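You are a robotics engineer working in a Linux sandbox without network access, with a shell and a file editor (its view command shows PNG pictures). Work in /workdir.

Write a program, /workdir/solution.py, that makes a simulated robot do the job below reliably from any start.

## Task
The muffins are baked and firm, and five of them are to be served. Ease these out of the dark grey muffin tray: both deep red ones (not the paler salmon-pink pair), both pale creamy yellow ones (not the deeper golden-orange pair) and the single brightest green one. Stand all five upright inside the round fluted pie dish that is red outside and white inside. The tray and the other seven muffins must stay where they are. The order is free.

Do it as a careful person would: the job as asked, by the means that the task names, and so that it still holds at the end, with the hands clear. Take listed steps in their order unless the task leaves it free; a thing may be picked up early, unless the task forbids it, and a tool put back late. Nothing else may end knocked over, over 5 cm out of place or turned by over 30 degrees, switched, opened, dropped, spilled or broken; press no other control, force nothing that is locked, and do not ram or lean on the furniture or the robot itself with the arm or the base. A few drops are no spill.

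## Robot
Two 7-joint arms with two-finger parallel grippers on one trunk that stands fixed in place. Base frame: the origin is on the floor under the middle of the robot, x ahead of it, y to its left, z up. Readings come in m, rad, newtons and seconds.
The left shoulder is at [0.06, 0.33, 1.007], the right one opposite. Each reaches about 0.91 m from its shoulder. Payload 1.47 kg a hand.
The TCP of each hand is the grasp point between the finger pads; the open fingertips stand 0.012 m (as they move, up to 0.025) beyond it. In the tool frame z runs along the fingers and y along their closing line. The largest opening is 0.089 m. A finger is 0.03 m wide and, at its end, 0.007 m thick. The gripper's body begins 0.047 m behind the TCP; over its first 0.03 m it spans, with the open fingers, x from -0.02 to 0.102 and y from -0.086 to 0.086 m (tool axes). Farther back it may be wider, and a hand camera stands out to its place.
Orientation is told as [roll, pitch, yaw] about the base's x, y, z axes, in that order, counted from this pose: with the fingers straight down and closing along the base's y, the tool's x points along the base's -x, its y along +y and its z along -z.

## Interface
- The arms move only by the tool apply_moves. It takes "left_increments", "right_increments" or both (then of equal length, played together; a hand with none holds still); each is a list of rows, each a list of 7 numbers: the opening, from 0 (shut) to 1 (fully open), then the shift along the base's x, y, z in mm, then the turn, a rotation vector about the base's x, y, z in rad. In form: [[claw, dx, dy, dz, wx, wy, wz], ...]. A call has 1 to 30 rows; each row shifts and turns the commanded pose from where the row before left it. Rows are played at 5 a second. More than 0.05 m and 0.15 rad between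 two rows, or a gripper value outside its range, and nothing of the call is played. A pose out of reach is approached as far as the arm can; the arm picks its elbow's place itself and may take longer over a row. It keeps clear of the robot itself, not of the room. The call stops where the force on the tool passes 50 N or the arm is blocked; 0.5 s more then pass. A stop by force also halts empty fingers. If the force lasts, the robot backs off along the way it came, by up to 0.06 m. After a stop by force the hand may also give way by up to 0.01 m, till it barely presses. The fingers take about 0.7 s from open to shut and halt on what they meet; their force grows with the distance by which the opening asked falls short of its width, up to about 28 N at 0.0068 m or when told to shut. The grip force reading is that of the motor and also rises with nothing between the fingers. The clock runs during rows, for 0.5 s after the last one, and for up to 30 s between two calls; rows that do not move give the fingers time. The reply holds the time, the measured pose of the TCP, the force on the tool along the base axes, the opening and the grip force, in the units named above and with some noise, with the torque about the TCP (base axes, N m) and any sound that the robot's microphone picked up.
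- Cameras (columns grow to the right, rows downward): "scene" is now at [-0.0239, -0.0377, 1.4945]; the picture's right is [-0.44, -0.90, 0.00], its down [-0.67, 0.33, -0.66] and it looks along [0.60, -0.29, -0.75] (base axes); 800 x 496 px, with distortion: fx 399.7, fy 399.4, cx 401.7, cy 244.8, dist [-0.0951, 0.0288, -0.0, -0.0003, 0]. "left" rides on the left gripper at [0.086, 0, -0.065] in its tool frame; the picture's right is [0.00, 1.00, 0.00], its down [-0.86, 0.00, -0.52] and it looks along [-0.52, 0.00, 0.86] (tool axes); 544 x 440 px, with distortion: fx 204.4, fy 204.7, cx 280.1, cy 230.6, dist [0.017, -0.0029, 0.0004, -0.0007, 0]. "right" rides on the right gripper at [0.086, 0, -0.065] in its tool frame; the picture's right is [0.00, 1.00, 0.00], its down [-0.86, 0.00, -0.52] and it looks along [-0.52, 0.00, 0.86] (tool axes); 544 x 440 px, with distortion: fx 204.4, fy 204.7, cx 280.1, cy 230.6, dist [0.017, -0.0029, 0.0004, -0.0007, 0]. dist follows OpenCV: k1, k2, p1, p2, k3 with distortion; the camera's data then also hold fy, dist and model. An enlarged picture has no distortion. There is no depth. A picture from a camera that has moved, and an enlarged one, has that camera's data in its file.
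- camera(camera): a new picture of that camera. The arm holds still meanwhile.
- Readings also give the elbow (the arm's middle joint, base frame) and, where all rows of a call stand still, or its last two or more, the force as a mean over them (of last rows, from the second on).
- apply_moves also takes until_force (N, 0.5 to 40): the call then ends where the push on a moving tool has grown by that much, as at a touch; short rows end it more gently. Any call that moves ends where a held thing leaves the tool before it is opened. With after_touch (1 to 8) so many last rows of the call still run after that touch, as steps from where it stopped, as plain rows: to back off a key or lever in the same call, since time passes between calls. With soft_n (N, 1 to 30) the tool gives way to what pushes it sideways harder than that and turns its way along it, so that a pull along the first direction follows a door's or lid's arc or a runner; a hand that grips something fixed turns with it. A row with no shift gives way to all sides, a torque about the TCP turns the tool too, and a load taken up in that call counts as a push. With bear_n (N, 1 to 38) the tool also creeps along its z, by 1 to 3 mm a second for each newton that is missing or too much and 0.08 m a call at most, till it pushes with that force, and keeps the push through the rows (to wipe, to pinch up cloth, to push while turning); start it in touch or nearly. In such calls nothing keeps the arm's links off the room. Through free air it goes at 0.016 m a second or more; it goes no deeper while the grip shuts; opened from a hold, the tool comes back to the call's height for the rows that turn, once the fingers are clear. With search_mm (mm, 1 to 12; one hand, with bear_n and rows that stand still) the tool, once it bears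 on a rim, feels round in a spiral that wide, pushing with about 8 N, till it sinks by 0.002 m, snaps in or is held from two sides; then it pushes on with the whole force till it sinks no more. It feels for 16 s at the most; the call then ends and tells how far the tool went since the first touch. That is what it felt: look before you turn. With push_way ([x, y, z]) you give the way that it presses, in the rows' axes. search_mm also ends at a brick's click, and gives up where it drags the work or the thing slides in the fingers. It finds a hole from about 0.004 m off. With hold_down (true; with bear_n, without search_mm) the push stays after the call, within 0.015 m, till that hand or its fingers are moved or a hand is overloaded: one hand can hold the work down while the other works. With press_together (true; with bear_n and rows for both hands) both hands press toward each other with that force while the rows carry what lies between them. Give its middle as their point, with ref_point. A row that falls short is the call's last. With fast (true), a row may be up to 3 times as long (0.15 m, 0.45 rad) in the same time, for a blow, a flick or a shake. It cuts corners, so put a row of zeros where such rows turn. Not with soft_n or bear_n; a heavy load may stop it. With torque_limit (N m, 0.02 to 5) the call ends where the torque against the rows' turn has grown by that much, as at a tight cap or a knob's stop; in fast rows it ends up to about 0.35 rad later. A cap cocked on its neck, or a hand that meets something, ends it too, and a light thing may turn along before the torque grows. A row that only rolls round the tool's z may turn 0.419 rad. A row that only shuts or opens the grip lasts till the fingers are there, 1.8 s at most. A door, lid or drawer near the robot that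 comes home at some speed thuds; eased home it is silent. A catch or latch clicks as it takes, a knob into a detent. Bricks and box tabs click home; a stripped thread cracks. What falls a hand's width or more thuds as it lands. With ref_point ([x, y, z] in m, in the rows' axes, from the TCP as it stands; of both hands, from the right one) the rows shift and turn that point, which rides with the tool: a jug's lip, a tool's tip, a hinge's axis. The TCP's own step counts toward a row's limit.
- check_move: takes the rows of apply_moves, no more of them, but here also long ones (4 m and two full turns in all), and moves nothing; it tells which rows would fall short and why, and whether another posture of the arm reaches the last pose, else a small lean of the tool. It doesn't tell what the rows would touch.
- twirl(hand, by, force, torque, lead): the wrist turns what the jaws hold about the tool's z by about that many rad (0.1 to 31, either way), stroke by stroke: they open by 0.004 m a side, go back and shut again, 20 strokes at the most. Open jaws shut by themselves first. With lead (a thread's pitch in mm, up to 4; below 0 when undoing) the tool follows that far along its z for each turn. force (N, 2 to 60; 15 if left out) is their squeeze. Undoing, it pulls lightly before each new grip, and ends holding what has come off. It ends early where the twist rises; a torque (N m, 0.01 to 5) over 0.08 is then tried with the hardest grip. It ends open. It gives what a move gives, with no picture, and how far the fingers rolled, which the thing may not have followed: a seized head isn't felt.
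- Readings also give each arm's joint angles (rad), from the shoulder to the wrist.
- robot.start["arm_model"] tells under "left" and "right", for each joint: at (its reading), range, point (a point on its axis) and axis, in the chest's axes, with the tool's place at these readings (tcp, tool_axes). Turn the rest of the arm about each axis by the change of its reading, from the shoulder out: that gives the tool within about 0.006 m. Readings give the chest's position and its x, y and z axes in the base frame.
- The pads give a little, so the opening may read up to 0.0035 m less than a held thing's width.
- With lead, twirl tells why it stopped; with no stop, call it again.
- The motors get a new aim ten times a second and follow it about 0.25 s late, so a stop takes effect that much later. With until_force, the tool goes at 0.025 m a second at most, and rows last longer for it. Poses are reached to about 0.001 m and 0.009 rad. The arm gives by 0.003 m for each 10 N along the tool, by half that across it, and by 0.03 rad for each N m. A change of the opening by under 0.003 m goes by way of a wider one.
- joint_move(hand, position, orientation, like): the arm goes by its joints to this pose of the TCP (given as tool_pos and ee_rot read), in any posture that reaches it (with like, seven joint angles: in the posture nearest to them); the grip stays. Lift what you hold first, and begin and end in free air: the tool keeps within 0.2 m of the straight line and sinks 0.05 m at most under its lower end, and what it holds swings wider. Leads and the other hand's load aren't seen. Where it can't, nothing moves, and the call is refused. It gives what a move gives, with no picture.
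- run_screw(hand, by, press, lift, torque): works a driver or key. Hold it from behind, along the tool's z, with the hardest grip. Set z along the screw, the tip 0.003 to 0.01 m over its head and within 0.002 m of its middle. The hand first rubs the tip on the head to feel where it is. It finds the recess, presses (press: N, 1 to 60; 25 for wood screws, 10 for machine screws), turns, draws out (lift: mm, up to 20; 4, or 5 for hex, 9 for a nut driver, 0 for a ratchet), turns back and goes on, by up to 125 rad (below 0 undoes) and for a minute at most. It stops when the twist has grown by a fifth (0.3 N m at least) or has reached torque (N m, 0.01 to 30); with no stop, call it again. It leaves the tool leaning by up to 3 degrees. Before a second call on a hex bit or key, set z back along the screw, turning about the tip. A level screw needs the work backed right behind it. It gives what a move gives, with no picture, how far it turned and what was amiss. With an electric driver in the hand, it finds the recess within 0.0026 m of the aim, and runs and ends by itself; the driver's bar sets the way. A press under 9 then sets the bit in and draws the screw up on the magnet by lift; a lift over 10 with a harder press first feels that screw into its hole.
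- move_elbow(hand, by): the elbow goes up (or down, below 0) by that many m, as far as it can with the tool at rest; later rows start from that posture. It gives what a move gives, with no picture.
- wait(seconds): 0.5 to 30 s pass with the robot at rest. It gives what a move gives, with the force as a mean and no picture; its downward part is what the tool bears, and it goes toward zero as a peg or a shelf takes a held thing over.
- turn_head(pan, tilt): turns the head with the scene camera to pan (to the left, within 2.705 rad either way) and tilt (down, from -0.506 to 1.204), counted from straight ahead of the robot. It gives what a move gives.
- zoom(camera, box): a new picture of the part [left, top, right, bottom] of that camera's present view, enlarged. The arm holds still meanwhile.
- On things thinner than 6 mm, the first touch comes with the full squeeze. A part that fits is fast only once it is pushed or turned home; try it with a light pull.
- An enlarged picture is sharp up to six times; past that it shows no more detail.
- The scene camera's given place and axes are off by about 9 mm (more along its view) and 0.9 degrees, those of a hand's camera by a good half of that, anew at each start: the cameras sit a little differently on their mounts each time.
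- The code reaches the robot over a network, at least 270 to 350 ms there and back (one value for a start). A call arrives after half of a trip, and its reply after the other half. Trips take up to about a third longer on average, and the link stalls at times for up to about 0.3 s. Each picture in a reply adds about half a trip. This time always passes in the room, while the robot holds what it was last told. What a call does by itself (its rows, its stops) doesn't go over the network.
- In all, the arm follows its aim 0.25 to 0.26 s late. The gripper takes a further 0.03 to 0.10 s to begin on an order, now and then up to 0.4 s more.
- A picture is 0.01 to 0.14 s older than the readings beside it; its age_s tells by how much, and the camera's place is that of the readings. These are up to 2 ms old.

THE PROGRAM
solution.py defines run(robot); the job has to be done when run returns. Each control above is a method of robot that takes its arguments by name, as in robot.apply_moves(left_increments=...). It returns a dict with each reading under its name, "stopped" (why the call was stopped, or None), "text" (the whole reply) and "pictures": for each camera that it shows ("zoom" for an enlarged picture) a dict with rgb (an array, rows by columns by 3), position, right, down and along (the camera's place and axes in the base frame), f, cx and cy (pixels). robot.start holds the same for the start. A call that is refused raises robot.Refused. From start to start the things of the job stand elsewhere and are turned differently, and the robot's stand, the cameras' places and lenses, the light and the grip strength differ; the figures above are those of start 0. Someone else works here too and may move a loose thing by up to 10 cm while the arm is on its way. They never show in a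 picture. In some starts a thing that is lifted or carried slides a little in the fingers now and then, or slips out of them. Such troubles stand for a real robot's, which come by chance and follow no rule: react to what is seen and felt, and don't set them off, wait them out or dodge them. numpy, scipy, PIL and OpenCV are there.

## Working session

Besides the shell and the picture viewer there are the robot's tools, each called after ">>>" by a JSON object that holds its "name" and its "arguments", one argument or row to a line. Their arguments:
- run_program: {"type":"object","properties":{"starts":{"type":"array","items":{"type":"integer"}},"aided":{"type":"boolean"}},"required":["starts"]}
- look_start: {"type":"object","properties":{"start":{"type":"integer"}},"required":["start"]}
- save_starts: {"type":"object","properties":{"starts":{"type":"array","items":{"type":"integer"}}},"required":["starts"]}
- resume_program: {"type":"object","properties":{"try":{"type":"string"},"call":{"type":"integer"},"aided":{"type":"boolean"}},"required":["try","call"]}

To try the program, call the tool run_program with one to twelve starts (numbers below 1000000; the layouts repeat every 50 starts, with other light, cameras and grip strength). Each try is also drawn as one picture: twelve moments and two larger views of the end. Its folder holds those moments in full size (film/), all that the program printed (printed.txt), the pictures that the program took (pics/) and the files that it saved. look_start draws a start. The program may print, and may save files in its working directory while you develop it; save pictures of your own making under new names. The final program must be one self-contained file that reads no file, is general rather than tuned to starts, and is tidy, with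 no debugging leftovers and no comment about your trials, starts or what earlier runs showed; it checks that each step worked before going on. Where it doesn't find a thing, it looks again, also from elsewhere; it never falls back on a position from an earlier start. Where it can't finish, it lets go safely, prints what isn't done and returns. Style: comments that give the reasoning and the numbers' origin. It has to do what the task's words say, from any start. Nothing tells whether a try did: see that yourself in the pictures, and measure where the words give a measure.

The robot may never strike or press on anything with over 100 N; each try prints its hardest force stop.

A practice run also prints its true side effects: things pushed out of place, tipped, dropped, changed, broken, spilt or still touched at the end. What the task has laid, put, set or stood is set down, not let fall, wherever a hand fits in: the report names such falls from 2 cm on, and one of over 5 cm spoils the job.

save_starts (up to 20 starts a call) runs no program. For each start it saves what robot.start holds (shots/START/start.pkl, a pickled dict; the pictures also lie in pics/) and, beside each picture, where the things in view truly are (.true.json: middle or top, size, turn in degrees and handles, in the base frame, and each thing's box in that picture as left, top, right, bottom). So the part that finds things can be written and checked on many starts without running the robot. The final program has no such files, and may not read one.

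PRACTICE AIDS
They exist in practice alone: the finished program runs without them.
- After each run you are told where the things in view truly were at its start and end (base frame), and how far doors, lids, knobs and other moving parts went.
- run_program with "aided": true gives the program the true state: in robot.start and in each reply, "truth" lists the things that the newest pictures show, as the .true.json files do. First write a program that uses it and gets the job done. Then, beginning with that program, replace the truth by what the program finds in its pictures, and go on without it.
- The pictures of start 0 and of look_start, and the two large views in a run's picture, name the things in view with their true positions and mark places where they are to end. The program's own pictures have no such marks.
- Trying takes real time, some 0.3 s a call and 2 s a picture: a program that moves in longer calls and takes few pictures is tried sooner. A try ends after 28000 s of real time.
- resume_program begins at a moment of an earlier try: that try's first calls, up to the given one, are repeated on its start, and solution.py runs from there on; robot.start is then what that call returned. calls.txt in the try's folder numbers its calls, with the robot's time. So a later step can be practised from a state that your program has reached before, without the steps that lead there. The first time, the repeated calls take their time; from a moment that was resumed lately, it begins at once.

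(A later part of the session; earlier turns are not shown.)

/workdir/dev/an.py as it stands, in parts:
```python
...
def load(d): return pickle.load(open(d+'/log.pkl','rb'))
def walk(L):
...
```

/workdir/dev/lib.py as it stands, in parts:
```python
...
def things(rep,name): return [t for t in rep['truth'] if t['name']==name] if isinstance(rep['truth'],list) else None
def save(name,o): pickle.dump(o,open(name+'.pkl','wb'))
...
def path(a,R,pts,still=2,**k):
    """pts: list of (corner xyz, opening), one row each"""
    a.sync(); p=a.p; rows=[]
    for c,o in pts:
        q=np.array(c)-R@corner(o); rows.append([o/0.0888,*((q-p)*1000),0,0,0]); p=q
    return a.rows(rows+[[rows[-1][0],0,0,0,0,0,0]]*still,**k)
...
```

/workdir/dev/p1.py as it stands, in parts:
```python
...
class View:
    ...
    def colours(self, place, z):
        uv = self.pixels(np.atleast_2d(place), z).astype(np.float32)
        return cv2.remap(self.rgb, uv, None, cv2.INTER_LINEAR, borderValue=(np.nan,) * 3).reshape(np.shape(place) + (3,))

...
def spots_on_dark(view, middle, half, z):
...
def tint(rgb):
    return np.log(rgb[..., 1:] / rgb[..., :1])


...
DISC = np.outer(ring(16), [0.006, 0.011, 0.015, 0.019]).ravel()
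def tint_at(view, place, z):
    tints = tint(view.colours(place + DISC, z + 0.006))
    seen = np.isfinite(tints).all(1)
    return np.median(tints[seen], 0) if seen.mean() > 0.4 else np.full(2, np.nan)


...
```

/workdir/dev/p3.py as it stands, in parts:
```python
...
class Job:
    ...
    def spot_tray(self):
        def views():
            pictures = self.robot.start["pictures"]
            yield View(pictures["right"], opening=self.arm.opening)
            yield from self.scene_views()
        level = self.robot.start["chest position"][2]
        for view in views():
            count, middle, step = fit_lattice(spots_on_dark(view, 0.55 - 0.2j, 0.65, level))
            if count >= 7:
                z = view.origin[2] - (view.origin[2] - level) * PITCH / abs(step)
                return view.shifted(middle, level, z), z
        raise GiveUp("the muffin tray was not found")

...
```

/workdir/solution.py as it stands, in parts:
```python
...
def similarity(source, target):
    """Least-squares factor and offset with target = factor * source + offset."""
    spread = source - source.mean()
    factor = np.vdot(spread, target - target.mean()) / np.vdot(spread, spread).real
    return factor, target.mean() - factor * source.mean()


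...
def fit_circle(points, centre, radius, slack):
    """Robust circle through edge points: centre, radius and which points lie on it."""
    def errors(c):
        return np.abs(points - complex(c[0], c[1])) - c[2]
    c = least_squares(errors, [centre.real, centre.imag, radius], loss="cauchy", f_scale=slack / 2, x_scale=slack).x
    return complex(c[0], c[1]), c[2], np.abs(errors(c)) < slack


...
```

```bash
cd /workdir; cat >> dev/t12.py <<'E'
import collections
W=collections.defaultdict(list)
for r in rows:
    if r[0]=='yellow': W[r[5]].append((r[4],r[3]))
worst=sorted((np.min(np.array(v)[:,0]).round(3),np.max(np.array(v)[:,1]).round(3),k) for k,v in W.items())
print(worst[:6],worst[-3:])
from PIL import Image
tiles=[]
for _,_,dr in worst[:4]+worst[-1:]:
    _,k,pic,op,dish,T=[p for p in P if p[0]==dr][-1]; st=S[dr]; v=View(pic,st['mount'],op)
    pl=dish-np.linspace(-.14,.14,280)[:,None]-1j*np.linspace(-.14,.14,280)[None,:]
    rgb=cv2.GaussianBlur(v.colours(pl,0.973),(7,7),0); t=tint(rgb); white=np.nanmedian(t[np.abs(pl-dish)<0.117],0)
    print(dr,white.round(2),st['tints'][st['wanted']['yellow']].round(2).tolist())
    off=np.nan_to_num(np.linalg.norm(t-white,axis=-1))
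    tiles.append(np.vstack([np.nan_to_num(v.colours(pl,0.973)),np.dstack([off*600]*3),np.dstack([np.nan_to_num(128+(white[1]-t[...,1])*400)]*3)]))
Image.fromarray(np.clip(np.hstack(tiles),0,255).astype(np.uint8)).save('dev/m.png')
E
python dev/t12.py | tail -6
```

```text
[(np.float64(0.168), np.float64(0.085), 'runs/017_start423'), (np.float64(0.17), np.float64(0.104), 'runs/013_start11'), (np.float64(0.171), np.float64(0.095), 'runs/013_start14'), (np.float64(0.175), np.float64(0.09), 'runs/017_start631'), (np.float64(0.176), np.float64(0.102), 'runs/012_start7'), (np.float64(0.177), np.float64(0.106), 'runs/012_start3')] [(np.float64(0.209), np.float64(0.102), 'runs/013_start18'), (np.float64(0.217), np.float64(0.109), 'runs/013_start2'), (np.float64(0.255), np.float64(0.086), 'runs/017_start732')]
runs/017_start423 [-0.02 -0.16] [[-0.1, -0.37], [-0.06, -0.28]]
runs/013_start11 [-0.02 -0.16] [[-0.09, -0.37], [-0.05, -0.28]]
runs/013_start14 [-0.03 -0.19] [[-0.1, -0.41], [-0.07, -0.31]]
runs/017_start631 [-0.02 -0.15] [[-0.1, -0.37], [-0.06, -0.28]]
runs/017_start732 [0.09 0.03] [[0.0, -0.24], [0.04, -0.15]]
```

View /workdir/dev/m.png

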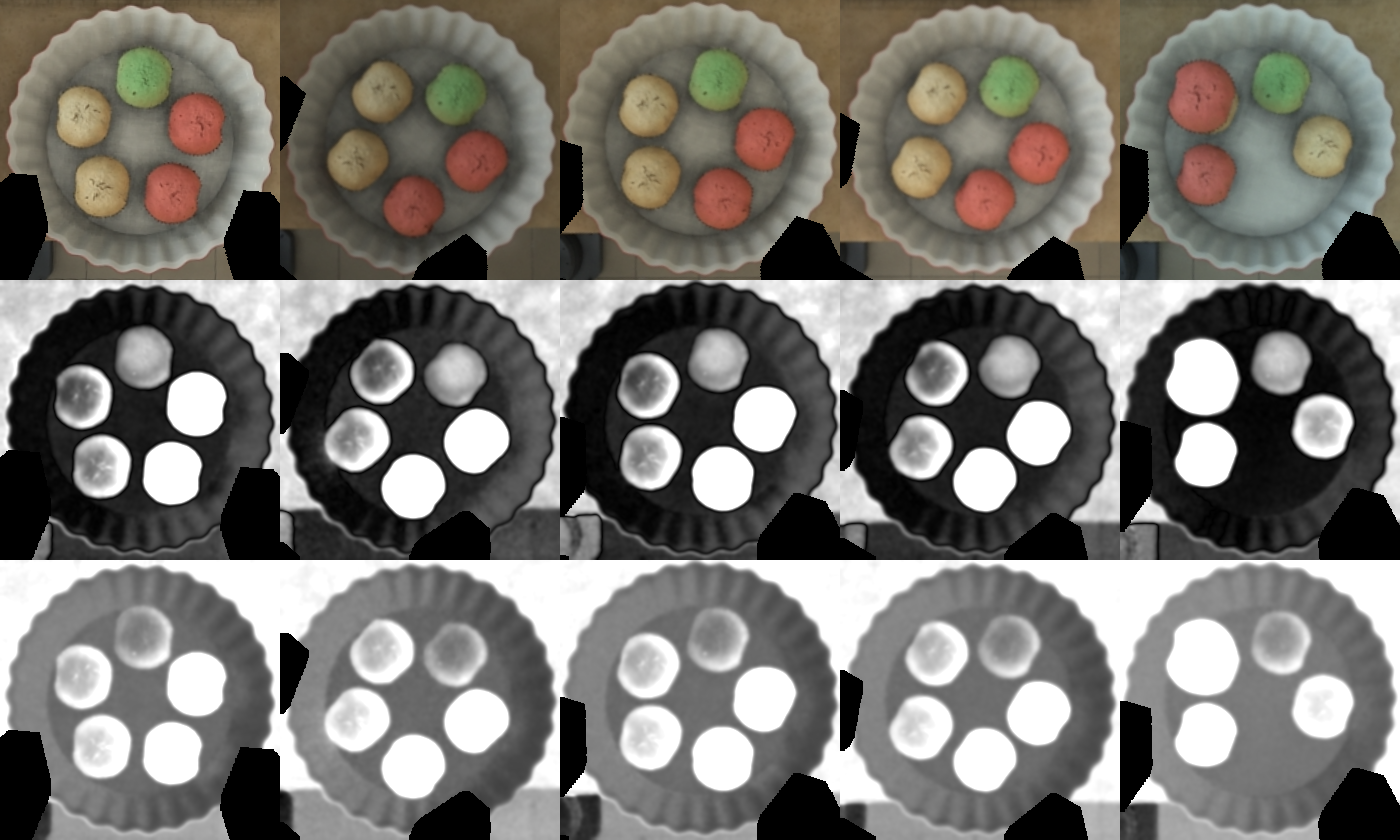

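```bash
cd /workdir; python - <<'E'
import sys,glob; sys.path.insert(0,'/workdir/dev')
from an import *
exec(open('/workdir/dev/p1.py').read())
L=load('runs/012_start7'); m=L[0]['arm_model']['right']
P=np.array(m['point']); A=np.array(m['axis'])
for q in (1.84,1.466,1.0,0.6,0.3,0.1):
    w=P[3]+Rotation.from_rotvec(A[3]*(q-m['at'][3])).apply(P[4]-P[3]); print(q,np.linalg.norm(w-P[0]).round(3),end='; ')
print(np.array(m['tcp'])-P[5],np.array(m['tcp'])-P[6])
S=pickle.load(open('dev/states.pkl','rb'))
full=[];empty=[]
for dr in list(S)[:22]:
    st=S[dr]
    for i,d,l,c,mm,t in walk(load(dr)):
        if d['call']=='camera' and 'hover_over_cup' in d['who'][-1] and t:
            v=View(d['pictures']['right'],st['mount'],l['right_opening'])
            M=np.array([complex(*u['centre'][:2]) for u in d['truth'] if u['name'].endswith('muffin')])
            turn=np.exp(1j*np.radians(t['yaw']+90)); cups=(st['cups']-st['cups'].mean())*turn+complex(*t['centre'][:2])
            sp=np.append(spots_on_dark(v,cups.mean(),0.3,0.9955),np.inf)
            for kind,ks in st['wanted'].items():
              for k in ks:
                if abs(cups[k]-complex(*c[:2]))>0.09: continue
                col=v.colours(cups[k]+DISC,1.0)
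                if np.isnan(col).mean()>0.3: continue
                row=(kind,np.linalg.norm(tint_at(v,cups[k],0.9955)-st['tints'][k]),np.nanmedian(col.max(-1))/np.nanmedian(v.rgb),np.abs(sp-cups[k]).min())
                (full if np.abs(M-cups[k]).min()<0.012 else empty).append(row)
for name,R in(('full',full),('empty',empty)):
    for kind in('red','yellow','green'):
        a=np.array([r[1:] for r in R if r[0]==kind]); 
        if len(a): print(name,kind,len(a),np.percentile(a,[0,50,100],axis=0).round(3).T.tolist())
E
```

```text
1.84 0.489; 1.466 0.559; 1.0 0.62; 0.6 0.646; 0.3 0.648; 0.1 0.642; [ 0.0572  0.0501 -0.2468] [ 0.      0.     -0.1498]
full red 92 [[0.001, 0.011, 0.034], [1.984, 3.03, 3.249], [0.0, 0.002, 0.005]]
full yellow 85 [[0.001, 0.01, 0.051], [1.831, 2.141, 3.321], [0.0, 0.001, 0.017]]
full green 24 [[0.002, 0.007, 0.017], [1.578, 1.718, 1.939], [0.0, 0.003, 0.004]]
empty red 10 [[0.951, 0.983, 1.0], [0.52, 0.65, 0.674], [0.08, 0.082, 0.083]]
empty yellow 40 [[0.324, 0.369, 0.516], [0.477, 0.527, 0.777], [0.081, 0.083, 0.085]]
```

```bash
cd /workdir; cp dev/p1.py dev/p1_017.py; cp dev/p2.py dev/p2_017.py; cp dev/p3.py dev/p3_017.py; cat > dev/p1.py <<'E'
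"""Serve five muffins: ease them out of the tray and stand them in the pie dish.

The right hand does the work, guided by its own camera. The head camera only tells it
roughly where the tray and the dish are.

A muffin sits sunk in its cup with a gap of 4 mm round it, and a finger is 7 mm thick
and 30 mm wide. So the hand leans by 45 degrees and works just one corner of each finger
into the gap. That pinch is too shallow for a carry, so the muffin is first stood on the
tray's top, between four cups, and taken again low on its wall. The muffins keep a dent
where they are squeezed; the fingers therefore close to set widths and never fully.

Places in the horizontal plane are complex numbers, x + iy, in the base frame.
Lengths are in metres, the hand's angles in degrees.
"""
from collections import Counter, namedtuple
from itertools import combinations

import cv2
import numpy as np
from scipy.ndimage import gaussian_filter1d
from scipy.optimize import least_squares
from scipy.spatial.transform import Rotation

# Measured sizes of the things.
PITCH = 0.0835       # from cup to cup of the 4 x 3 tray; a cup's mouth has a radius of 0.035
MUFFIN_R = 0.031     # at the rim of the paper case; 0.022 at the foot
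RIM_HEIGHT = 0.026   # of that rim over the foot; the dome rises 0.012 more
RIM_SUNK = 0.0015    # of that rim under the tray's top, while the muffin is in its cup
DISH_R = 0.127       # mean radius of the fluted rim
DISH_FLOOR_R = 0.098
DISH_DEPTH = 0.038
CELLS = np.array([complex(i - 1.5, j - 1) for j in range(3) for i in range(4)])  # cups, in pitches

# From the robot's data.
SHOULDER = complex(0.06, -0.33)
FULL_OPEN = 0.0888
CAMERA_AT = np.array([0.086, 0.0, -0.065])  # the hand camera's place and axes in the tool frame
CAMERA_AXES = np.array([[0.0, 1.0, 0.0], [-0.8555, 0.0, -0.5178], [-0.5178, 0.0, 0.8555]])
CAMERA_TILT = 31  # at this lean of the hand its camera looks straight down


# ---------------------------------------------------------------------------- geometry

def reach(opening):
    """Measured distance from the TCP to the fingertips, which swing forward as they close."""
    return np.interp(opening, [0.0, 0.0443, 0.0532, 0.0619, 0.071, 0.0801, 0.0888],
                     [0.0243, 0.0236, 0.0225, 0.0207, 0.0185, 0.0159, 0.0124])


def xyz(place, z):
    place = np.asarray(place)
    return np.stack([place.real, place.imag, np.broadcast_to(z, place.shape)], -1)


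def direction(degrees):
    return np.exp(1j * np.radians(degrees))


def ring(count):
    return direction(np.arange(count) * 360 / count)


def grid(middle, half, step):
    steps = np.arange(-half, half + step / 2, step)
    return middle + steps[:, None] + 1j * steps[None, :]


def distance_to(places, others):
    """For each place, how far off the nearest of the others is."""
    return np.abs(np.asarray(places)[..., None] - np.array(others, complex)).min(-1, initial=np.inf)


def similarity(source, target):
    """Least-squares factor and offset with target = factor * source + offset."""
    spread = source - source.mean()
    factor = np.vdot(spread, target - target.mean()) / np.vdot(spread, spread).real
    return factor, target.mean() - factor * source.mean()


def fit_circle(points, centre, radius, slack):
    """Robust circle through edge points: centre, radius and which points lie on it."""
    def errors(c):
        return np.abs(points - complex(c[0], c[1])) - c[2]
    c = least_squares(errors, [centre.real, centre.imag, radius],
                      loss="cauchy", f_scale=slack / 2, x_scale=slack).x
    return complex(c[0], c[1]), c[2], np.abs(errors(c)) < slack


def fit_lattice(spots):
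    """Best 4 x 3 lattice through the spots: spots on it, its middle, its step along the long side.

    The step may be a quarter off the pitch, since the spots' height is only guessed.
    """
    best = (0, 0.0, None, None)
    for origin in spots:
        for step in spots - origin:
            if not 0.75 * PITCH < abs(step) < 1.3 * PITCH:
                continue
            start = origin
            for _ in range(2):
                cell = (spots - start) / step
                index = np.rint(cell)
                on = (np.abs(cell - index) < 0.2) & (np.abs(index) < 3.7)  # 3.6: the diagonal
                if on.sum() < 4:
                    break
                step, start = similarity(index[on], spots[on])
            else:
                middles = -CELLS
                misses = np.abs(cell[:, None, None] - middles[:, None] - CELLS).min(0)
                counts = (misses < 0.2).sum(1)
                k = counts.argmax()
                fit = (counts[k], -np.minimum(misses[k], 0.2).sum(), start + middles[k] * step, step)
                best = max(best, fit, key=lambda f: f[:2])
    return best[0], best[2], best[3]


# ---------------------------------------------------------------------------- pictures

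class View:
    """A picture that is read at places on a horizontal plane; what it can't see reads NaN."""

    def __init__(self, picture, mount=np.zeros(6), opening=None):
        self.picture = picture
        self.lens = np.array([[picture["f"], 0, picture["cx"]],
                              [0, picture.get("fy", picture["f"]), picture["cy"]], [0, 0, 1.0]])
        self.dist = np.array(picture.get("dist", np.zeros(5)), float)
        self.rgb = np.asarray(picture["rgb"], np.float32) + 4.0  # keeps ratios tame in the dark
        self.correct(mount)
        if opening is not None:
            self.rgb[self._gripper(opening, mount)] = np.nan

    def correct(self, mount):
        """Allow for the camera's seat: a shift and a rotation vector in its own axes."""
        axes = np.array([self.picture[k] for k in ("right", "down", "along")], float)
        self.origin = np.array(self.picture["position"], float) + mount[:3] @ axes
        self.axes = Rotation.from_rotvec(mount[3:]).as_matrix() @ axes

    def _gripper(self, opening, mount):
        """Pixels that show the hand itself: both fingers, their links and the body below them."""
        mask = np.zeros(self.rgb.shape[:2], np.uint8)
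        turn = Rotation.from_rotvec(mount[3:]).as_matrix()
        y, z = opening / 2, reach(opening)
        finger = [(y, z), (y + 0.007, z), (y, z - 0.04), (y + 0.016, z - 0.035)]
        link = [(y + 0.003, z - 0.04), (y + 0.018, z - 0.035), (y + 0.04, z - 0.068), (y - 0.002, -0.047)]
        for side in (-1, 1):
            for part in (finger, link):
                corners = np.array([(x, side * y, z) for y, z in part for x in (-0.015, 0.015)])
                local = ((corners - CAMERA_AT) @ CAMERA_AXES.T - mount[:3]) @ turn.T
                image = (local / local[:, 2:]) @ self.lens[:2].T
                cv2.fillConvexPoly(mask, cv2.convexHull(image.astype(np.int32)), 1)
        mask[int(self.lens[1, 2] + 0.75 * self.lens[1, 1]):] = 1
        return cv2.dilate(mask, np.ones((7, 7), np.uint8)) > 0

    def pixels(self, place, z):
        """OpenCV's lens model; it only holds near the picture, so far rays are sent outside it."""
        local = (xyz(place, z) - self.origin) @ self.axes.T
        depth = np.maximum(local[..., 2], 1e-6)
        x, y = local[..., 0] / depth, local[..., 1] / depth
        r2 = np.minimum(x * x + y * y, 4.0)
        k1, k2, p1, p2, k3 = self.dist
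        gain = 1 + r2 * (k1 + r2 * (k2 + r2 * k3))
        u = self.lens[0, 0] * (x * gain + 2 * p1 * x * y + p2 * (r2 + 2 * x * x)) + self.lens[0, 2]
        v = self.lens[1, 1] * (y * gain + p1 * (r2 + 2 * y * y) + 2 * p2 * x * y) + self.lens[1, 2]
        return np.where((r2 < 4.0)[..., None], np.stack([u, v], -1), -99.0)

    def colours(self, place, z):
        uv = self.pixels(np.atleast_2d(place), z).astype(np.float32)
        rgb = cv2.remap(self.rgb, uv, None, cv2.INTER_LINEAR, borderValue=(np.nan,) * 3)
        return rgb.reshape(np.shape(place) + (3,))

    def shifted(self, place, z, new_z):
        """Where the ray through a place at height z is at height new_z."""
        foot = complex(*self.origin[:2])
        return foot + (place - foot) * (self.origin[2] - new_z) / (self.origin[2] - z)

    def by_size(self, place, z, seen_size, true_size):
        """True place and height of a thing of known size that was read at a guessed height."""
        true_z = self.origin[2] - (self.origin[2] - z) * true_size / seen_size
        return self.shifted(place, z, true_z), true_z


# Colours are compared as ratios, which shade and exposure leave alone, and only with other
# colours from the same camera, which share its cast.

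def tint(rgb):
    """Green and blue against red, as logarithms."""
    return np.log(rgb[..., 1:] / rgb[..., :1])


def warmth(rgb):
    """Every muffin has less blue than red or green; the grey tray and the white dish have not."""
    return rgb[..., :2].max(-1) - rgb[..., 2]


def brightness(rgb):
    return np.log(rgb.max(-1))


def whiteness(rgb):
    return np.log(rgb.min(-1))


def dome_colours(view, place, z):
    """Colours of the inner part of the dome of a muffin whose rim is at height z."""
    return view.colours(place + np.outer(ring(16), [0.006, 0.011, 0.015, 0.019]).ravel(), z + 0.006)


def tint_at(view, place, z):
    tints = tint(dome_colours(view, place, z))
    seen = np.isfinite(tints).all(1)
    return np.median(tints[seen], 0) if seen.mean() > 0.4 else np.full(2, np.nan)


def alike(tints, colour):
    """Muffins of one kind are within 0.11 of their mean tint wherever they stand, other kinds beyond 0.2."""
    return np.linalg.norm(tints - colour, axis=-1) < 0.15


def around(image, radius, step, count):
    """The image of a grid as read at `count` points on a circle round each of its places."""
    pad = int(radius / step) + 2
    padded = np.pad(image, pad, constant_values=np.nan)
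    rows, cols = image.shape
    offsets = np.rint(ring(count) * radius / step) + pad * (1 + 1j)
    return np.stack([padded[int(o.real):int(o.real) + rows, int(o.imag):int(o.imag) + cols] for o in offsets])


def peaks(places, score, apart, least, most):
    """Up to `most` places with the best scores over `least`, no two nearer than `apart`."""
    score = np.nan_to_num(score, nan=-np.inf)
    found = []
    while len(found) < most and score.max() > least:
        found.append(places.flat[score.argmax()])
        score[np.abs(places - found[-1]) < apart] = -np.inf
    return np.array(found, complex)


def patches(places, mask, radius):
    """Middles of the parts of a grid's mask that hold a circle of this radius."""
    step = abs(places[0, 1] - places[0, 0])
    solid = cv2.morphologyEx(mask.astype(np.uint8), cv2.MORPH_CLOSE, np.ones((3, 3), np.uint8))
    depth = cv2.GaussianBlur(cv2.distanceTransform(solid, cv2.DIST_L2, 5) * step, (5, 5), 0)
    return peaks(places, depth, 0.04, radius, 16)


Circle = namedtuple("Circle", "centre radius on seen")  # on, seen: shares of the whole round


def outline(view, centre, z, feature, radius, spans, slack, rays=48):
    """The circle where a feature of the colour falls most steeply outward, or None.

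    It is sought within each of the spans of the last guess in turn; slack is how far
    an edge point may be off the circle.
    """
    for span in spans:
        radii = radius + np.linspace(-span, span, 41)
        profile = feature(view.colours(centre + ring(rays)[:, None] * radii, z))
        seen = np.isfinite(profile).all(1)
        smoothing = 0.7 * slack / (radii[1] - radii[0])
        at = gaussian_filter1d(profile[seen], smoothing, axis=1, order=1, mode="nearest").argmin(1)
        good = (at > 0) & (at < len(radii) - 1)
        if good.sum() < rays / 4:
            return None
        points = centre + ring(rays)[seen][good] * radii[at[good]]
        centre, radius, on = fit_circle(points, centre, radius, slack)
    return Circle(centre, radius, on.sum() / rays, seen.mean())


# ---------------------------------------------------------------------------- muffins

def spots_on_dark(view, middle, half, z):
    """Rough places of muffins in the tray: warm 15 mm round, grey metal 40 mm round."""
    step = 0.003
    places = grid(middle, half, step)
    warm = np.maximum(warmth(cv2.GaussianBlur(view.colours(places, z), (3, 3), 0)), 0)
    inside = around(warm, 0.015, step, 8)
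    outside = np.nan_to_num(around(warm, 0.040, step, 16))
    score = (inside.min(0) - np.sort(outside, 0)[-3]) / np.nanmedian(view.rgb)
    score = cv2.GaussianBlur(np.nan_to_num(np.maximum(score, 0)), (0, 0), 1.5)
    return peaks(places, score, 0.045, 0.02, 24)


def muffin_in_cup(view, guess, z):
    """Exact place of a muffin that sits straight in its dark cup, or None."""
    found = outline(view, guess, z, brightness, MUFFIN_R, (0.009, 0.004), 0.0012)
    if found and found.on > 0.6 and abs(found.radius - MUFFIN_R) < 0.004:
        return found.centre


def standing_muffin(view, guess, z, feature):
    """Exact place of a muffin that stands upright with its rim at height z, or None.

    One on its side is not round, and one 25 mm nearer to the camera looks 4 mm larger.
    The slack is wide enough for the fingers' dents.
    """
    found = outline(view, guess, z, feature, MUFFIN_R, (0.012, 0.006), 0.002)
    if (found and found.on > max(0.35, 0.55 * found.seen) and abs(found.radius - MUFFIN_R) < 0.003
            and abs(found.centre - guess) < 0.015):
        return found.centre


def tinted_spots(view, middle, half, z, colour):
    """Rough places of domes of one tint, on any ground; a muffin on its side shows too little."""
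    places = grid(middle, half, 0.002)
    rgb = cv2.GaussianBlur(view.colours(places, z), (5, 5), 0)
    lit = rgb.max(-1) > 0.7 * np.nanmedian(view.rgb)  # an empty cup can have a muffin's tint, but is dark
    return patches(places, alike(tint(rgb), colour) & lit, 0.016)


def calibrate(views, places, z):
    """The camera's seat, the muffins' places, their rims' height and the pixels left over.

    The fingers must meet a 4 mm gap, and the camera's given pose is off by about 5 mm and
    0.009 rad. Views with the wrist turned and leaned differently pin that error down.
    """
    def errors(q):
        misses = [q[:6] / ([0.005] * 3 + [0.009] * 3), (q[7:] - guess[7:]) / 0.05]
        for view, (which, pixels) in zip(views, sightings):
            view.correct(q[:6])
            misses.append((view.pixels((q[7::2] + 1j * q[8::2])[which], q[6]) - pixels).ravel() / grain)
        return np.concatenate(misses)

    grain = 0.5  # pixels by which an outline's centre may be off
    q = guess = np.concatenate([np.zeros(6), [z], np.column_stack([places.real, places.imag]).ravel()])
    for rough in (True, False):
        sightings = []
        for view in views:
            starts = places
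            if rough:
                spots = np.append(spots_on_dark(view, places.mean(), 0.25, z), np.inf)
                nearest = spots[np.abs(spots[:, None] - places).argmin(0)]
                starts = np.where(np.abs(nearest - places) < 0.03, nearest, places)
            fits = [muffin_in_cup(view, start, z) for start in starts]
            which = [k for k, fit in enumerate(fits) if fit]
            if len(which) < 5:
                return q[:6], places, z, np.inf
            sightings.append((which, view.pixels(np.array([fits[k] for k in which]), z)))
        q = least_squares(errors, q, loss="soft_l1", f_scale=2.0, x_scale=0.001).x
        places, z = q[7::2] + 1j * q[8::2], q[6]
    left_over = errors(q)[len(q) - 1:] * grain
    return q[:6], places, z, np.sqrt(np.mean(left_over ** 2))


def choose(tints):
    """The cups of the wanted muffins by kind, or None if the colours don't part clearly.

    Only the order counts, which no colour cast changes. From the least green to the most:
    two deep red, two pink, four orange or yellow, three dull green, the bright green one.
    The two creamy yellow ones have more blue than the orange pair.
    """
    order = np.argsort(tints[:, 0])
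    warm = order[4:8][np.argsort(tints[order[4:8], 1])]
    gaps = [*np.diff(tints[order, 0])[[1, 3, 7, 10]], tints[warm[2], 1] - tints[warm[1], 1]]
    if np.isfinite(tints).all() and min(gaps) > 0.03:
        return {"red": list(order[:2]), "yellow": list(warm[2:]), "green": [order[-1]]}


# ---------------------------------------------------------------------------- the dish

def dish_rims(view, middle, half, z):
    """Circles of the dish's size that are white just inside and darker just outside, best first."""
    step = 0.005
    places = grid(middle, half + DISH_R, step)
    rgb = cv2.GaussianBlur(view.colours(places, z), (3, 3), 0)
    white = whiteness(rgb)
    inside = np.where(brightness(rgb) - white > 0.45, -np.inf, white)  # more colour than any cast gives
    edge = around(inside, DISH_R - 0.009, step, 40) - around(white, DISH_R + 0.011, step, 40)
    edge = np.clip(edge, -0.15, 0.4) / 0.4  # clipped, so that no short stretch outvotes the rest
    score = np.nansum(edge, 0) / np.maximum(np.isfinite(edge).sum(0), 16)
    for guess in peaks(places, cv2.GaussianBlur(score, (3, 3), 0), 0.06, 0.4, 4):
        found = outline(view, guess, z, whiteness, DISH_R, (0.018, 0.009), 0.004, rays=96)  # flutes: 4 mm
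        if found and found.on > max(0.3, 0.7 * found.seen) and abs(found.radius - DISH_R) < 0.012:
            yield found


def red_dish(view, middle, half, z):
    """Centre of such a rim with a red wall under its near side, in a slanting view, or None."""
    for level in (z, z - 0.025, z + 0.025):
        for found in dish_rims(view, middle, half, level):
            centre, rim_z = view.by_size(found.centre, level, found.radius, DISH_R)
            toward = complex(*view.origin[:2]) - centre
            rays = toward / abs(toward) * direction(np.linspace(-50, 50, 15))
            wall = view.colours(centre + rays[:, None] * (DISH_R + np.linspace(0, 0.02, 11)), rim_z)
            if (tint(wall)[..., 0] < -0.6).any(1).mean() > 0.5:  # wood is no lower than -0.35
                return centre


def things_in_dish(view, centre, z):
    """Place of each muffin in the dish, and whether it stands upright on the floor.

    Five muffins cover a third of the dish, so the median colour is its own white. Against
    that the palest dome has a warmth of 0.16 and the dish itself one of under 0.05.
    """
    places = grid(centre, DISH_R, 0.002)
    rgb = cv2.GaussianBlur(view.colours(places, z), (5, 5), 0)
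    within = (np.abs(places - centre) < DISH_R - 0.01) & np.isfinite(rgb).all(-1)
    white = np.median(rgb[within] / rgb[within][:, :1], 0)

    def off_white(colours):
        return warmth(np.log(colours / white))

    for guess in patches(places, within & (off_white(rgb) > 0.09), 0.012):
        place = standing_muffin(view, guess, z, off_white)
        yield place or guess, bool(place) and abs(place - centre) < DISH_FLOOR_R - 0.02
E
cat > dev/t13.py <<'E'
import sys,glob,time; sys.path.insert(0,'/workdir/dev')
from an import *
exec(open('/workdir/dev/p1.py').read())
P=pickle.load(open('dev/dishpics.pkl','rb')); S=pickle.load(open('dev/states.pkl','rb'))
def seen(v,dish,cols):
    f=next(dish_rims(v,dish,0.2,0.985)); c,z=v.by_size(f.centre,0.985,f.radius,DISH_R); zz=z-0.012; out=[]
    for p,up in things_in_dish(v,c,zz):
        t=tint_at(v,p,zz); d={k:np.linalg.norm(t-c_) for k,c_ in cols.items()}; kind=min(d,key=d.get)
        tex=np.nanstd(brightness(v.colours(p+np.outer(ring(24),np.linspace(0.001,0.014,8)).ravel(),zz+0.01)))
        out.append((kind,up,d[kind],tex,p,abs(p-c)))
    return out
R=[]
for dr,k,pic,op,dish,T in P:
    st=S[dr]; o=seen(View(pic,st['mount'],op),dish,{k:st['tints'][c].mean(0) for k,c in st['wanted'].items()})
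    if len(o)!=k or not all(x[1] for x in o): print(dr,k,[x[:2] for x in o])
    R+=o
for kind in('red','yellow','green'):
    a=np.array([(r[2],r[3],r[5]) for r in R if r[0]==kind]); print(kind,len(a),np.percentile(a,[0,2,50,98,100],axis=0).round(3).T.tolist())
for dr in sorted(glob.glob('runs/016_*')):
    L=load(dr)
    if 'state' not in L[0]: continue
    st=L[0]['state']; d=[d for d in L if d.get('tag')=='dish'][0]
    o=seen(View(d['pictures']['right'],st['mount'],FULL_OPEN),st['dish'],{k:st['tints'][c].mean(0) for k,c in st['wanted'].items()})
    M=[t for t in d['truth'] if t['name'].endswith('muffin') and abs(complex(*t['centre'][:2])-st['dish'])<0.115]
    print(dr,len(M))
    for x in o:
        m=min(M,key=lambda t:abs(complex(*t['centre'][:2])-x[4])); print('   ',x[0],x[1],'d%.2f tex%.3f r%.3f'%(x[2],x[3],x[5]),m['name'][:3],m['centre'][2],'off %.3f'%abs(complex(*m['centre'][:2])-x[4]))
E
python dev/t13.py
```

```text
runs/013_start17 5 [('red', True), ('yellow', True), ('yellow', True), ('green', True)]
runs/013_start17 6 [('red', True), ('yellow', True), ('yellow', True), ('red', True), ('green', True)]
runs/013_start18 5 [('red', True), ('yellow', True), ('yellow', True), ('green', True)]
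runs/013_start18 6 [('red', True), ('yellow', True), ('yellow', True), ('green', True)]
runs/013_start18 7 [('red', True), ('yellow', True), ('yellow', True), ('green', True), ('red', True)]
runs/013_start2 5 [('yellow', True), ('red', True), ('yellow', True), ('green', True)]
runs/013_start2 6 [('yellow', True), ('red', True), ('yellow', True), ('green', True)]
runs/013_start2 7 [('red', True), ('yellow', True), ('yellow', True), ('green', True)]
runs/013_start2 8 [('red', True), ('yellow', True), ('yellow', True), ('green', True)]
runs/017_start732 3 [('red', False), ('green', True)]
runs/017_start732 4 [('red', False), ('yellow', True), ('green', True)]
runs/017_start732 5 [('red', False), ('yellow', True), ('red', True), ('green', True)]
red 173 [[0.023, 0.031, 0.069, 0.101, 0.114], [0.054, 0.06, 0.077, 0.105, 0.106], [0.056, 0.056, 0.061, 0.071, 0.072]]
yellow 201 [[0.001, 0.002, 0.014, 0.108, 0.109], [0.06, 0.063, 0.087, 0.117, 0.128], [0.045, 0.057, 0.062, 0.066, 0.069]]
green 126 [[0.026, 0.03, 0.043, 0.063, 0.065], [0.039, 0.04, 0.062, 0.086, 0.087], [0.053, 0.056, 0.06, 0.065, 0.07]]
runs/016_start24 4
    red False d0.08 tex0.071 r0.080 red 0.965 off 0.002
    yellow True d0.02 tex0.093 r0.061 yel 0.965 off 0.001
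    green False d0.06 tex0.071 r0.055 bri 0.965 off 0.003
    yellow True d0.03 tex0.089 r0.071 yel 0.974 off 0.002
runs/016_start25 2
    red True d0.10 tex0.085 r0.048 red 0.965 off 0.001
    yellow False d0.22 tex0.057 r0.090 yel 0.974 off 0.004
runs/016_start26 2
    yellow True d0.00 tex0.084 r0.037 yel 0.965 off 0.000
    red False d0.28 tex0.097 r0.095 red 0.975 off 0.005
runs/016_start29 3
    red False d0.07 tex0.086 r0.079 red 0.965 off 0.001
    yellow True d0.09 tex0.005 r0.075 yel 0.966 off 0.004
    yellow False d0.17 tex0.052 r0.024 bri 0.972 off 0.006
runs/016_start38 2
    yellow True d0.01 tex0.111 r0.013 yel 0.965 off 0.001
    yellow True d0.14 tex0.029 r0.065 red 0.97 off 0.001
```

```bash
cd /workdir; cat > dev/t14.py <<'E'
import sys,glob,time; sys.path.insert(0,'/workdir/dev')
from an import *
exec(open('/workdir/dev/p1.py').read())
P=pickle.load(open('dev/dishpics.pkl','rb')); S=pickle.load(open('dev/states.pkl','rb'))
REC=[]
_sm=standing_muffin
def standing_muffin(view,guess,z,feature):
    f=outline(view, guess, z, feature, MUFFIN_R, (0.012, 0.006), 0.002)
    REC.append((f.radius,f.on,f.seen,np.nanstd(brightness(dome_colours(view,f.centre,z))),f.centre.real,f.centre.imag) if f else (0,0,0,0,guess.real,guess.imag)); return _sm(view,guess,z,feature)
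def seen(v,dish):
    f=next(dish_rims(v,dish,0.2,0.985)); c,z=v.by_size(f.centre,0.985,f.radius,DISH_R); return list(things_in_dish(v,c,z-0.012))
for dr,k,pic,op,dish,T in P[::2]:
    seen(View(pic,S[dr]['mount'],op),dish)
print(np.percentile(np.array(REC)[:,:4],[0,2,50,98,100],axis=0).round(4).T)
for dr in sorted(glob.glob('runs/016_*')):
    L=load(dr)
    if 'state' not in L[0]: continue
    REC.clear(); st=L[0]['state']; d=[d for d in L if d.get('tag')=='dish'][0]
    seen(View(d['pictures']['right'],st['mount'],FULL_OPEN),st['dish'])
    M=[t for t in d['truth'] if t['name'].endswith('muffin')]
    for x in REC:
        m=min(M,key=lambda t:abs(complex(*t['centre'][:2])-complex(*x[4:]))); print(dr[-2:],np.round(x[:4],3),m['name'][:3],m['centre'][2])
print('--- strays')
for dr in sorted(glob.glob('runs/016_*')):
    L=load(dr)
    if 'state' not in L[0]: continue
    st=L[0]['state']; cols={k:st['tints'][c].mean(0) for k,c in st['wanted'].items()}; zz=st['top']-0.0015
    for d in L:
        if d.get('tag')!='search': continue
        v=View(d['pictures']['right'],st['mount'],FULL_OPEN); M=[t for t in d['truth'] if t['name'].endswith('muffin')]
        mid=complex(*v.origin[:2]); out=[]
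        for kind,col in cols.items():
            for s in tinted_spots(v,mid,0.22,zz,col):
                m=min(M,key=lambda t:abs(v.shifted(complex(*t['centre'][:2]),t['centre'][2]+0.007,zz)-s)); e=abs(v.shifted(complex(*m['centre'][:2]),m['centre'][2]+0.007,zz)-s)
                out.append('%s>%s%.3f/%.0f'%(kind[0],m['name'][:3],m['centre'][2],e*1000)+(' %s'%np.round(s,2) if e>0.03 else ''))
        print(dr[-2:],out)
E
python dev/t14.py
```

```text
[[0.0302 0.0304 0.0311 0.0315 0.0362]
 [0.7292 0.75   0.8125 0.9329 1.    ]
 [1.     1.     1.     1.     1.    ]
 [0.0457 0.0468 0.0685 0.1004 0.1077]]
24 [0.031 0.75  1.    0.061] red 0.965
24 [0.031 0.833 1.    0.07 ] yel 0.965
24 [0.03  0.542 1.    0.098] bri 0.965
24 [0.031 0.667 1.    0.111] yel 0.974
25 [0.031 0.75  1.    0.054] red 0.965
25 [0.027 0.521 1.    0.125] yel 0.974
26 [0.031 0.771 1.    0.061] yel 0.965
26 [0.029 0.729 1.    0.108] red 0.975
29 [0.031 0.771 1.    0.063] red 0.965
29 [0.033 0.771 1.    0.034] yel 0.966
29 [0.029 0.5   1.    0.067] bri 0.972
38 [0.031 0.771 1.    0.115] yel 0.965
38 [0.03  0.667 1.    0.051] red 0.97
--- strays
24 ['y>oli0.989/112 (0.71-0.15j)', 'y>ora0.989/148 (0.75-0.39j)', 'y>ora0.989/109 (0.71-0.39j)', 'y>oli0.989/146 (0.75-0.17j)', 'y>oli0.989/89 (0.69-0.19j)', 'y>ora0.989/147 (0.75-0.3j)', 'y>oli0.989/143 (0.74-0.13j)', 'y>oli0.989/82 (0.68-0.13j)', 'y>oli0.989/234 (0.39-0.01j)', 'y>ora0.989/89 (0.69-0.27j)', 'y>oli0.989/84 (0.68-0.23j)', 'y>ora0.989/81 (0.67-0.31j)', 'y>oli0.989/224 (0.38-0.05j)', 'y>ora0.989/72 (0.68-0.36j)', 'y>ora0.989/140 (0.73-0.42j)', 'y>ora0.989/92 (0.68-0.41j)']
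24 ['y>yel0.974/189 (0.73-0.52j)', 'y>bri0.965/195 (0.73-0.59j)', 'y>yel0.974/153 (0.7-0.51j)', 'y>oli0.989/115 (0.72-0.17j)', 'y>bri0.965/170 (0.71-0.56j)', 'y>ora0.989/109 (0.71-0.3j)', 'y>ora0.989/183 (0.73-0.48j)', 'y>yel0.974/133 (0.67-0.47j)', 'y>red0.965/165 (0.7-0.61j)', 'y>oli0.989/94 (0.7-0.21j)', 'y>yel0.974/127 (0.67-0.54j)', 'y>ora0.989/88 (0.69-0.26j)', 'y>pin0.987/133 (0.36-0.46j)', 'y>ora0.989/133 (0.73-0.39j)', 'y>ora0.989/77 (0.68-0.33j)', 'y>yel0.965/6']
24 ['r>red0.965/5', 'y>bri0.965/179 (0.72-0.6j)', 'y>red0.965/152 (0.68-0.62j)', 'y>bri0.965/177 (0.72-0.56j)', 'y>bri0.965/139 (0.68-0.58j)', 'y>yel0.974/173 (0.72-0.52j)', 'y>red0.965/144 (0.67-0.66j)', 'y>red0.965/186 (0.72-0.65j)', 'y>red0.965/185 (0.35-0.64j)', 'y>ora0.989/113 (0.72-0.34j)', 'y>red0.965/142 (0.65-0.7j)', 'y>yel0.965/173 (0.33-0.56j)', 'y>yel0.965/183 (0.34-0.6j)', 'y>bri0.965/103 (0.64-0.56j)', 'y>bri0.965/113 (0.65-0.61j)', 'y>yel0.974/138 (0.68-0.54j)', 'y>yel0.974/121 (0.66-0.5j)']
25 ['y>oli0.990/112 (0.71-0.21j)', 'y>ora0.985/105 (0.71-0.34j)', 'y>ora0.985/95 (0.69-0.3j)', 'y>ora0.978/101 (0.7-0.43j)', 'y>oli0.990/89 (0.69-0.24j)', 'y>oli0.997/233 (0.39-0.07j)', 'y>oli0.997/137 (0.74-0.18j)', 'y>oli0.997/78 (0.68-0.18j)', 'y>oli0.990/137 (0.74-0.23j)', 'y>ora0.978/172 (0.74-0.51j)', 'y>ora0.985/144 (0.74-0.36j)', 'y>ora0.985/76 (0.67-0.36j)', 'y>pin0.982/73 (0.47-0.47j)', 'y>pin0.982/74 (0.37-0.39j)', 'y>ora0.978/141 (0.7-0.51j)', 'y>ora0.978/142 (0.73-0.45j)']
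25 ['r>red1.008/5', 'y>bri0.958/205 (0.71-0.66j)', 'y>bri0.958/198 (0.71-0.62j)', 'y>yel0.974/173 (0.69-0.69j)', 'y>ora0.985/112 (0.71-0.35j)', 'y>bri0.958/165 (0.67-0.65j)', 'y>yel0.958/161 (0.68-0.6j)', 'y>bri0.958/174 (0.35-0.56j)', 'y>bri0.958/165 (0.35-0.6j)', 'y>bri0.958/163 (0.36-0.64j)', 'y>ora0.978/90 (0.68-0.38j)', 'y>pin0.982/135 (0.37-0.53j)', 'y>ora0.985/78 (0.68-0.33j)', 'y>yel0.974/135 (0.66-0.72j)', 'y>bri0.958/155 (0.65-0.68j)', 'y>yel0.958/182 (0.71-0.57j)', 'y>yel0.974/176 (0.71-0.72j)']
25 ['r>red0.965/9', 'y>red0.965/319 (0.24-1.02j)', 'y>red0.965/284 (0.26-0.99j)', 'y>red0.965/288 (0.28-1.02j)', 'y>red0.965/244 (0.29-0.96j)', 'y>red0.965/282 (0.24-0.95j)', 'y>red0.965/248 (0.32-1j)', 'y>red0.965/204 (0.32-0.93j)', 'y>red0.965/243 (0.28-0.93j)', 'y>red0.965/206 (0.34-0.97j)', 'y>red0.965/266 (0.24-0.9j)', 'y>red0.965/243 (0.35-1.02j)', 'y>red0.965/207 (0.32-0.73j)', 'y>yel0.974/131 (0.66-0.74j)', 'y>red0.965/206 (0.3-0.9j)', 'y>red0.965/164 (0.36-0.92j)', 'y>yel0.974/98 (0.64-0.78j)']
26 ['y>oli0.989/107 (0.75-0.25j)', 'y>ora0.989/164 (0.79-0.55j)', 'y>red1.000/226 (0.43-0.11j)', 'y>ora0.989/94 (0.74-0.48j)', 'y>oli0.989/84 (0.74-0.29j)', 'y>ora0.989/127 (0.76-0.52j)', 'y>red1.000/214 (0.42-0.15j)', 'y>oli0.989/138 (0.79-0.23j)', 'y>oli0.989/134 (0.79-0.28j)', 'y>oli0.989/77 (0.72-0.23j)', 'y>ora0.989/104 (0.76-0.44j)', 'y>pin0.989/78 (0.41-0.37j)', 'y>ora0.989/81 (0.73-0.37j)', 'y>pin0.989/86 (0.41-0.33j)', 'y>ora0.989/136 (0.79-0.4j)', 'y>red1.000/197 (0.41-0.19j)']
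26 ['y>oli0.989/106 (0.76-0.31j)', 'y>pin0.987/113 (0.4-0.52j)', 'y>bri0.958/127 (0.71-0.58j)', 'y>yel0.965/189 (0.71-0.68j)', 'y>yel0.963/134 (0.4-0.56j)', 'y>bri0.958/159 (0.71-0.63j)', 'y>ora0.989/109 (0.72-0.54j)', 'y>pin0.987/88 (0.4-0.48j)', 'y>ora0.989/79 (0.73-0.34j)', 'y>ora0.989/75 (0.73-0.48j)', 'y>pin0.989/117 (0.4-0.29j)', 'y>ora0.989/80 (0.73-0.4j)', 'y>oli0.989/69 (0.72-0.29j)', 'y>yel0.965/8', 'y>yel0.963/155 (0.39-0.6j)', 'y>yel0.965/228 (0.75-0.7j)']
26 ['y>red0.975/199 (0.36-0.9j)', 'y>bri0.958/202 (0.73-0.69j)', 'y>yel0.965/212 (0.73-0.76j)', 'y>red0.975/230 (0.32-0.9j)', 'y>red0.975/160 (0.39-0.87j)', 'y>yel0.965/191 (0.71-0.72j)', 'y>bri0.958/173 (0.73-0.65j)', 'y>red0.975/192 (0.7-0.79j)', 'y>yel0.965/175 (0.35-0.68j)', 'y>red0.975/192 (0.35-0.87j)', 'y>red0.975/252 (0.29-0.89j)', 'y>yel0.965/177 (0.36-0.64j)', 'y>bri0.958/166 (0.69-0.67j)', 'y>red0.975/122 (0.41-0.84j)', 'y>red0.975/166 (0.41-0.9j)', 'y>yel0.965/170 (0.69-0.75j)']
29 ['r>red0.996/2', 'y>oli0.989/96 (0.7-0.17j)', 'y>ora0.988/96 (0.7-0.38j)', 'y>oli0.989/223 (0.4-0.01j)', 'y>oli0.989/87 (0.68-0.13j)', 'y>oli0.989/138 (0.74-0.18j)', 'y>oli0.989/96 (0.7-0.21j)', 'y>ora0.988/126 (0.71-0.42j)', 'y>oli0.989/223 (0.39-0.05j)', 'y>ora0.989/84 (0.69-0.27j)', 'y>ora0.989/140 (0.74-0.3j)', 'y>oli0.989/123 (0.72-0.12j)', 'y>ora0.988/115 (0.72-0.35j)']
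29 ['r>red0.965/5', 'y>yel0.966/180 (0.72-0.53j)', 'y>yel0.966/180 (0.72-0.57j)', 'y>yel0.966/159 (0.69-0.5j)', 'y>yel0.966/189 (0.72-0.61j)', 'y>yel0.966/143 (0.68-0.55j)', 'y>yel0.966/149 (0.68-0.59j)', 'y>ora0.988/128 (0.67-0.46j)', 'y>ora0.988/162 (0.72-0.47j)', 'y>yel0.966/176 (0.69-0.64j)', 'y>yel0.966/118 (0.65-0.52j)', 'y>pin0.987/144 (0.36-0.47j)', 'y>ora0.988/117 (0.72-0.38j)', 'y>yel0.966/109 (0.65-0.57j)', 'y>ora0.989/81 (0.68-0.25j)', 'y>ora0.988/122 (0.72-0.31j)', 'y>ora0.988/86 (0.68-0.31j)']
29 ['r>red0.965/8', 'y>yel0.966/180 (0.7-0.65j)', 'y>yel0.966/166 (0.7-0.61j)', 'y>yel0.966/181 (0.68-0.68j)', 'y>yel0.966/126 (0.66-0.6j)', 'y>yel0.966/145 (0.66-0.64j)', 'y>bri0.972/171 (0.33-0.67j)', 'y>yel0.966/161 (0.7-0.57j)', 'y>bri0.972/175 (0.32-0.58j)', 'y>bri0.972/170 (0.32-0.63j)', 'y>bri0.972/175 (0.64-0.7j)', 'y>yel0.966/1', 'y>yel0.966/220 (0.7-0.71j)', 'y>yel0.966/172 (0.7-0.5j)', 'y>ora0.988/137 (0.7-0.45j)', 'y>ora0.988/111 (0.7-0.41j)', 'y>red0.965/144 (0.35-0.54j)']
38 ['r>red0.996/8', 'y>oli0.989/112 (0.71-0j)', 'y>ora0.989/104 (0.7-0.25j)', 'y>ora0.989/135 (0.7-0.3j)', 'y>oli0.989/90 (0.69-0.04j)', 'y>oli0.989/224 (0.4+0.14j)', 'y>oli0.989/143 (0.74+0.02j)', 'y>ora0.989/142 (0.74-0.15j)', 'y>oli0.989/140 (0.74-0.03j)', 'y>oli0.989/82 (0.68+0.02j)', 'y>oli0.989/224 (0.38+0.1j)', 'y>ora0.989/76 (0.68-0.12j)', 'y>ora0.989/77 (0.68-0.21j)', 'y>ora0.989/117 (0.72-0.21j)', 'y>ora0.989/81 (0.68-0.17j)', 'y>ora0.989/144 (0.74-0.24j)']
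38 ['y>yel0.967/184 (0.71-0.37j)', 'y>ora0.989/167 (0.71-0.33j)', 'y>yel0.967/182 (0.69-0.41j)', 'y>ora0.989/139 (0.71-0.29j)', 'y>oli0.989/111 (0.71-0.05j)', 'y>yel0.967/144 (0.68-0.35j)', 'y>ora0.989/114 (0.71-0.15j)', 'y>ora0.989/110 (0.71-0.11j)', 'y>ora0.989/131 (0.68-0.31j)', 'y>ora0.989/118 (0.71-0.25j)', 'y>yel0.967/183 (0.67-0.44j)', 'y>yel0.967/142 (0.66-0.39j)', 'y>yel0.967/218 (0.71-0.44j)', 'y>ora0.989/109 (0.71-0.19j)', 'y>ora0.989/90 (0.68-0.08j)', 'y>ora0.989/100 (0.68-0.27j)']
38 ['y>red0.970/229 (0.69-0.51j)', 'y>yel0.967/205 (0.69-0.47j)', 'y>yel0.967/181 (0.69-0.43j)', 'y>yel0.965/225 (0.66-0.54j)', 'y>yel0.967/167 (0.65-0.45j)', 'y>red0.970/189 (0.65-0.49j)', 'y>yel0.967/162 (0.69-0.39j)', 'y>yel0.965/163 (0.31-0.49j)', 'y>yel0.965/166 (0.36-0.56j)', 'y>ora0.989/139 (0.69-0.32j)', 'y>yel0.967/140 (0.65-0.41j)', 'y>yel0.965/174 (0.32-0.53j)', 'y>yel0.965/191 (0.37-0.6j)', 'y>yel0.967/102 (0.64-0.35j)', 'y>yel0.967/5', 'y>pin0.987/90 (0.35-0.23j)']
```

```bash
cd /workdir; python - <<'E'
import re
s=open('dev/p1.py').read()
a=s.index('def tinted_spots'); b=s.index('def calibrate')
s=s[:a]+'''def tinted_spots(view, middle, half, z, colour):
    """Rough places of domes of one tint on any ground.

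    Wood has the yellow ones' tint, so the colour must also change all round the spot, and
    since an empty cup reflects its neighbours, the spot must be brighter than its ground.
    """
    step = 0.003
    places = grid(middle, half + 0.04, step)
    rgb = np.log(cv2.GaussianBlur(view.colours(places, z), (3, 3), 0))
    change = np.stack([around(c, 0.02, step, 16) - around(c, 0.039, step, 16) for c in np.moveaxis(rgb, -1, 0)])
    score = np.sort(np.linalg.norm(change, axis=0), 0)[3] * (np.median(change.max(0), 0) > 0)
    spots = peaks(places, cv2.GaussianBlur(score, (0, 0), 1.0), 0.04, 0.15, 40)
    return [spot for spot in spots if alike(tint_at(view, spot, z), colour)]


'''+s[b:]
open('dev/p1.py','w').write(s)
E
cat > dev/t15.py <<'E'
import sys,glob,time; sys.path.insert(0,'/workdir/dev')
from an import *
exec(open('/workdir/dev/p1.py').read())
for dr in sorted(glob.glob('runs/016_*')):
    L=load(dr)
    if 'state' not in L[0]: continue
    st=L[0]['state']; cols={k:st['tints'][c].mean(0) for k,c in st['wanted'].items()}; zz=st['top']-0.0015
    for d in L:
        if d.get('tag')!='search': continue
        v=View(d['pictures']['right'],st['mount'],FULL_OPEN); M=[t for t in d['truth'] if t['name'].endswith('muffin')]
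        mid=complex(*v.origin[:2]); out=[]; t0=time.time()
        for kind,col in cols.items():
            for s in tinted_spots(v,mid,0.2,zz,col):
                m=min(M,key=lambda t:abs(v.shifted(complex(*t['centre'][:2]),t['centre'][2]+0.007,zz)-s)); e=abs(v.shifted(complex(*m['centre'][:2]),m['centre'][2]+0.007,zz)-s)
                out.append('%s>%s%.3f/%.0f'%(kind[0],m['name'][:3],m['centre'][2],e*1000)+(' %s'%np.round(s,2) if e>0.03 else ''))
        print(dr[-2:],out,'%.1fs'%(time.time()-t0))
E
python dev/t15.py
```

```text
24 ['y>red0.996/2', 'y>pin0.989/187 (0.37-0.1j)'] 0.2s
24 ['y>pin0.989/88 (0.37-0.22j)', 'y>yel0.965/22', 'y>ora0.989/66 (0.65-0.41j)', 'y>yel0.974/65 (0.61-0.52j)', 'y>ora0.989/73 (0.68-0.37j)'] 0.2s
24 ['r>red0.965/0', 'y>pal0.988/11', 'y>yel0.965/7', 'y>yel0.974/11', 'y>yel0.974/83 (0.6-0.46j)', 'y>yel0.974/64 (0.61-0.52j)', 'y>ora0.989/77 (0.67-0.4j)', 'g>bri0.965/8'] 0.2s
25 ['y>pin0.990/191 (0.37-0.15j)'] 0.2s
25 ['r>red1.008/7', 'y>yel0.958/1', 'y>yel0.958/48 (0.58-0.5j)'] 0.1s
25 ['r>red0.965/4'] 0.1s
26 ['y>red1.000/5', 'y>ora0.989/77 (0.69-0.52j)'] 0.1s
26 ['y>yel0.963/3'] 0.1s
26 ['y>yel0.965/10', 'y>ora0.989/62 (0.69-0.5j)'] 0.1s
29 ['r>red0.996/3', 'y>pin0.989/180 (0.37-0.11j)'] 0.1s
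29 ['r>red0.996/3', 'r>red0.965/16', 'y>yel0.967/5', 'y>pin0.989/71 (0.37-0.25j)'] 0.2s
29 ['r>red0.965/4', 'y>yel0.967/6', 'y>yel0.966/11', 'y>yel0.966/84 (0.6-0.62j)'] 0.1s
38 ['r>red0.996/3', 'y>pin0.989/144 (0.37+0.01j)', 'y>ora0.989/63 (0.67-0.2j)'] 0.1s
38 ['r>red0.996/5', 'y>yel0.967/12', 'y>pin0.989/71 (0.37-0.13j)', 'y>red0.970/9', 'y>yel0.965/1', 'y>bri0.965/64 (0.59-0.27j)', 'y>ora0.989/66 (0.67-0.23j)'] 0.1s
38 ['y>yel0.967/6', 'y>yel0.965/8', 'y>yel0.967/53 (0.58-0.3j)', 'y>pin0.987/57 (0.41-0.26j)', 'g>bri0.965/9'] 0.1s
```

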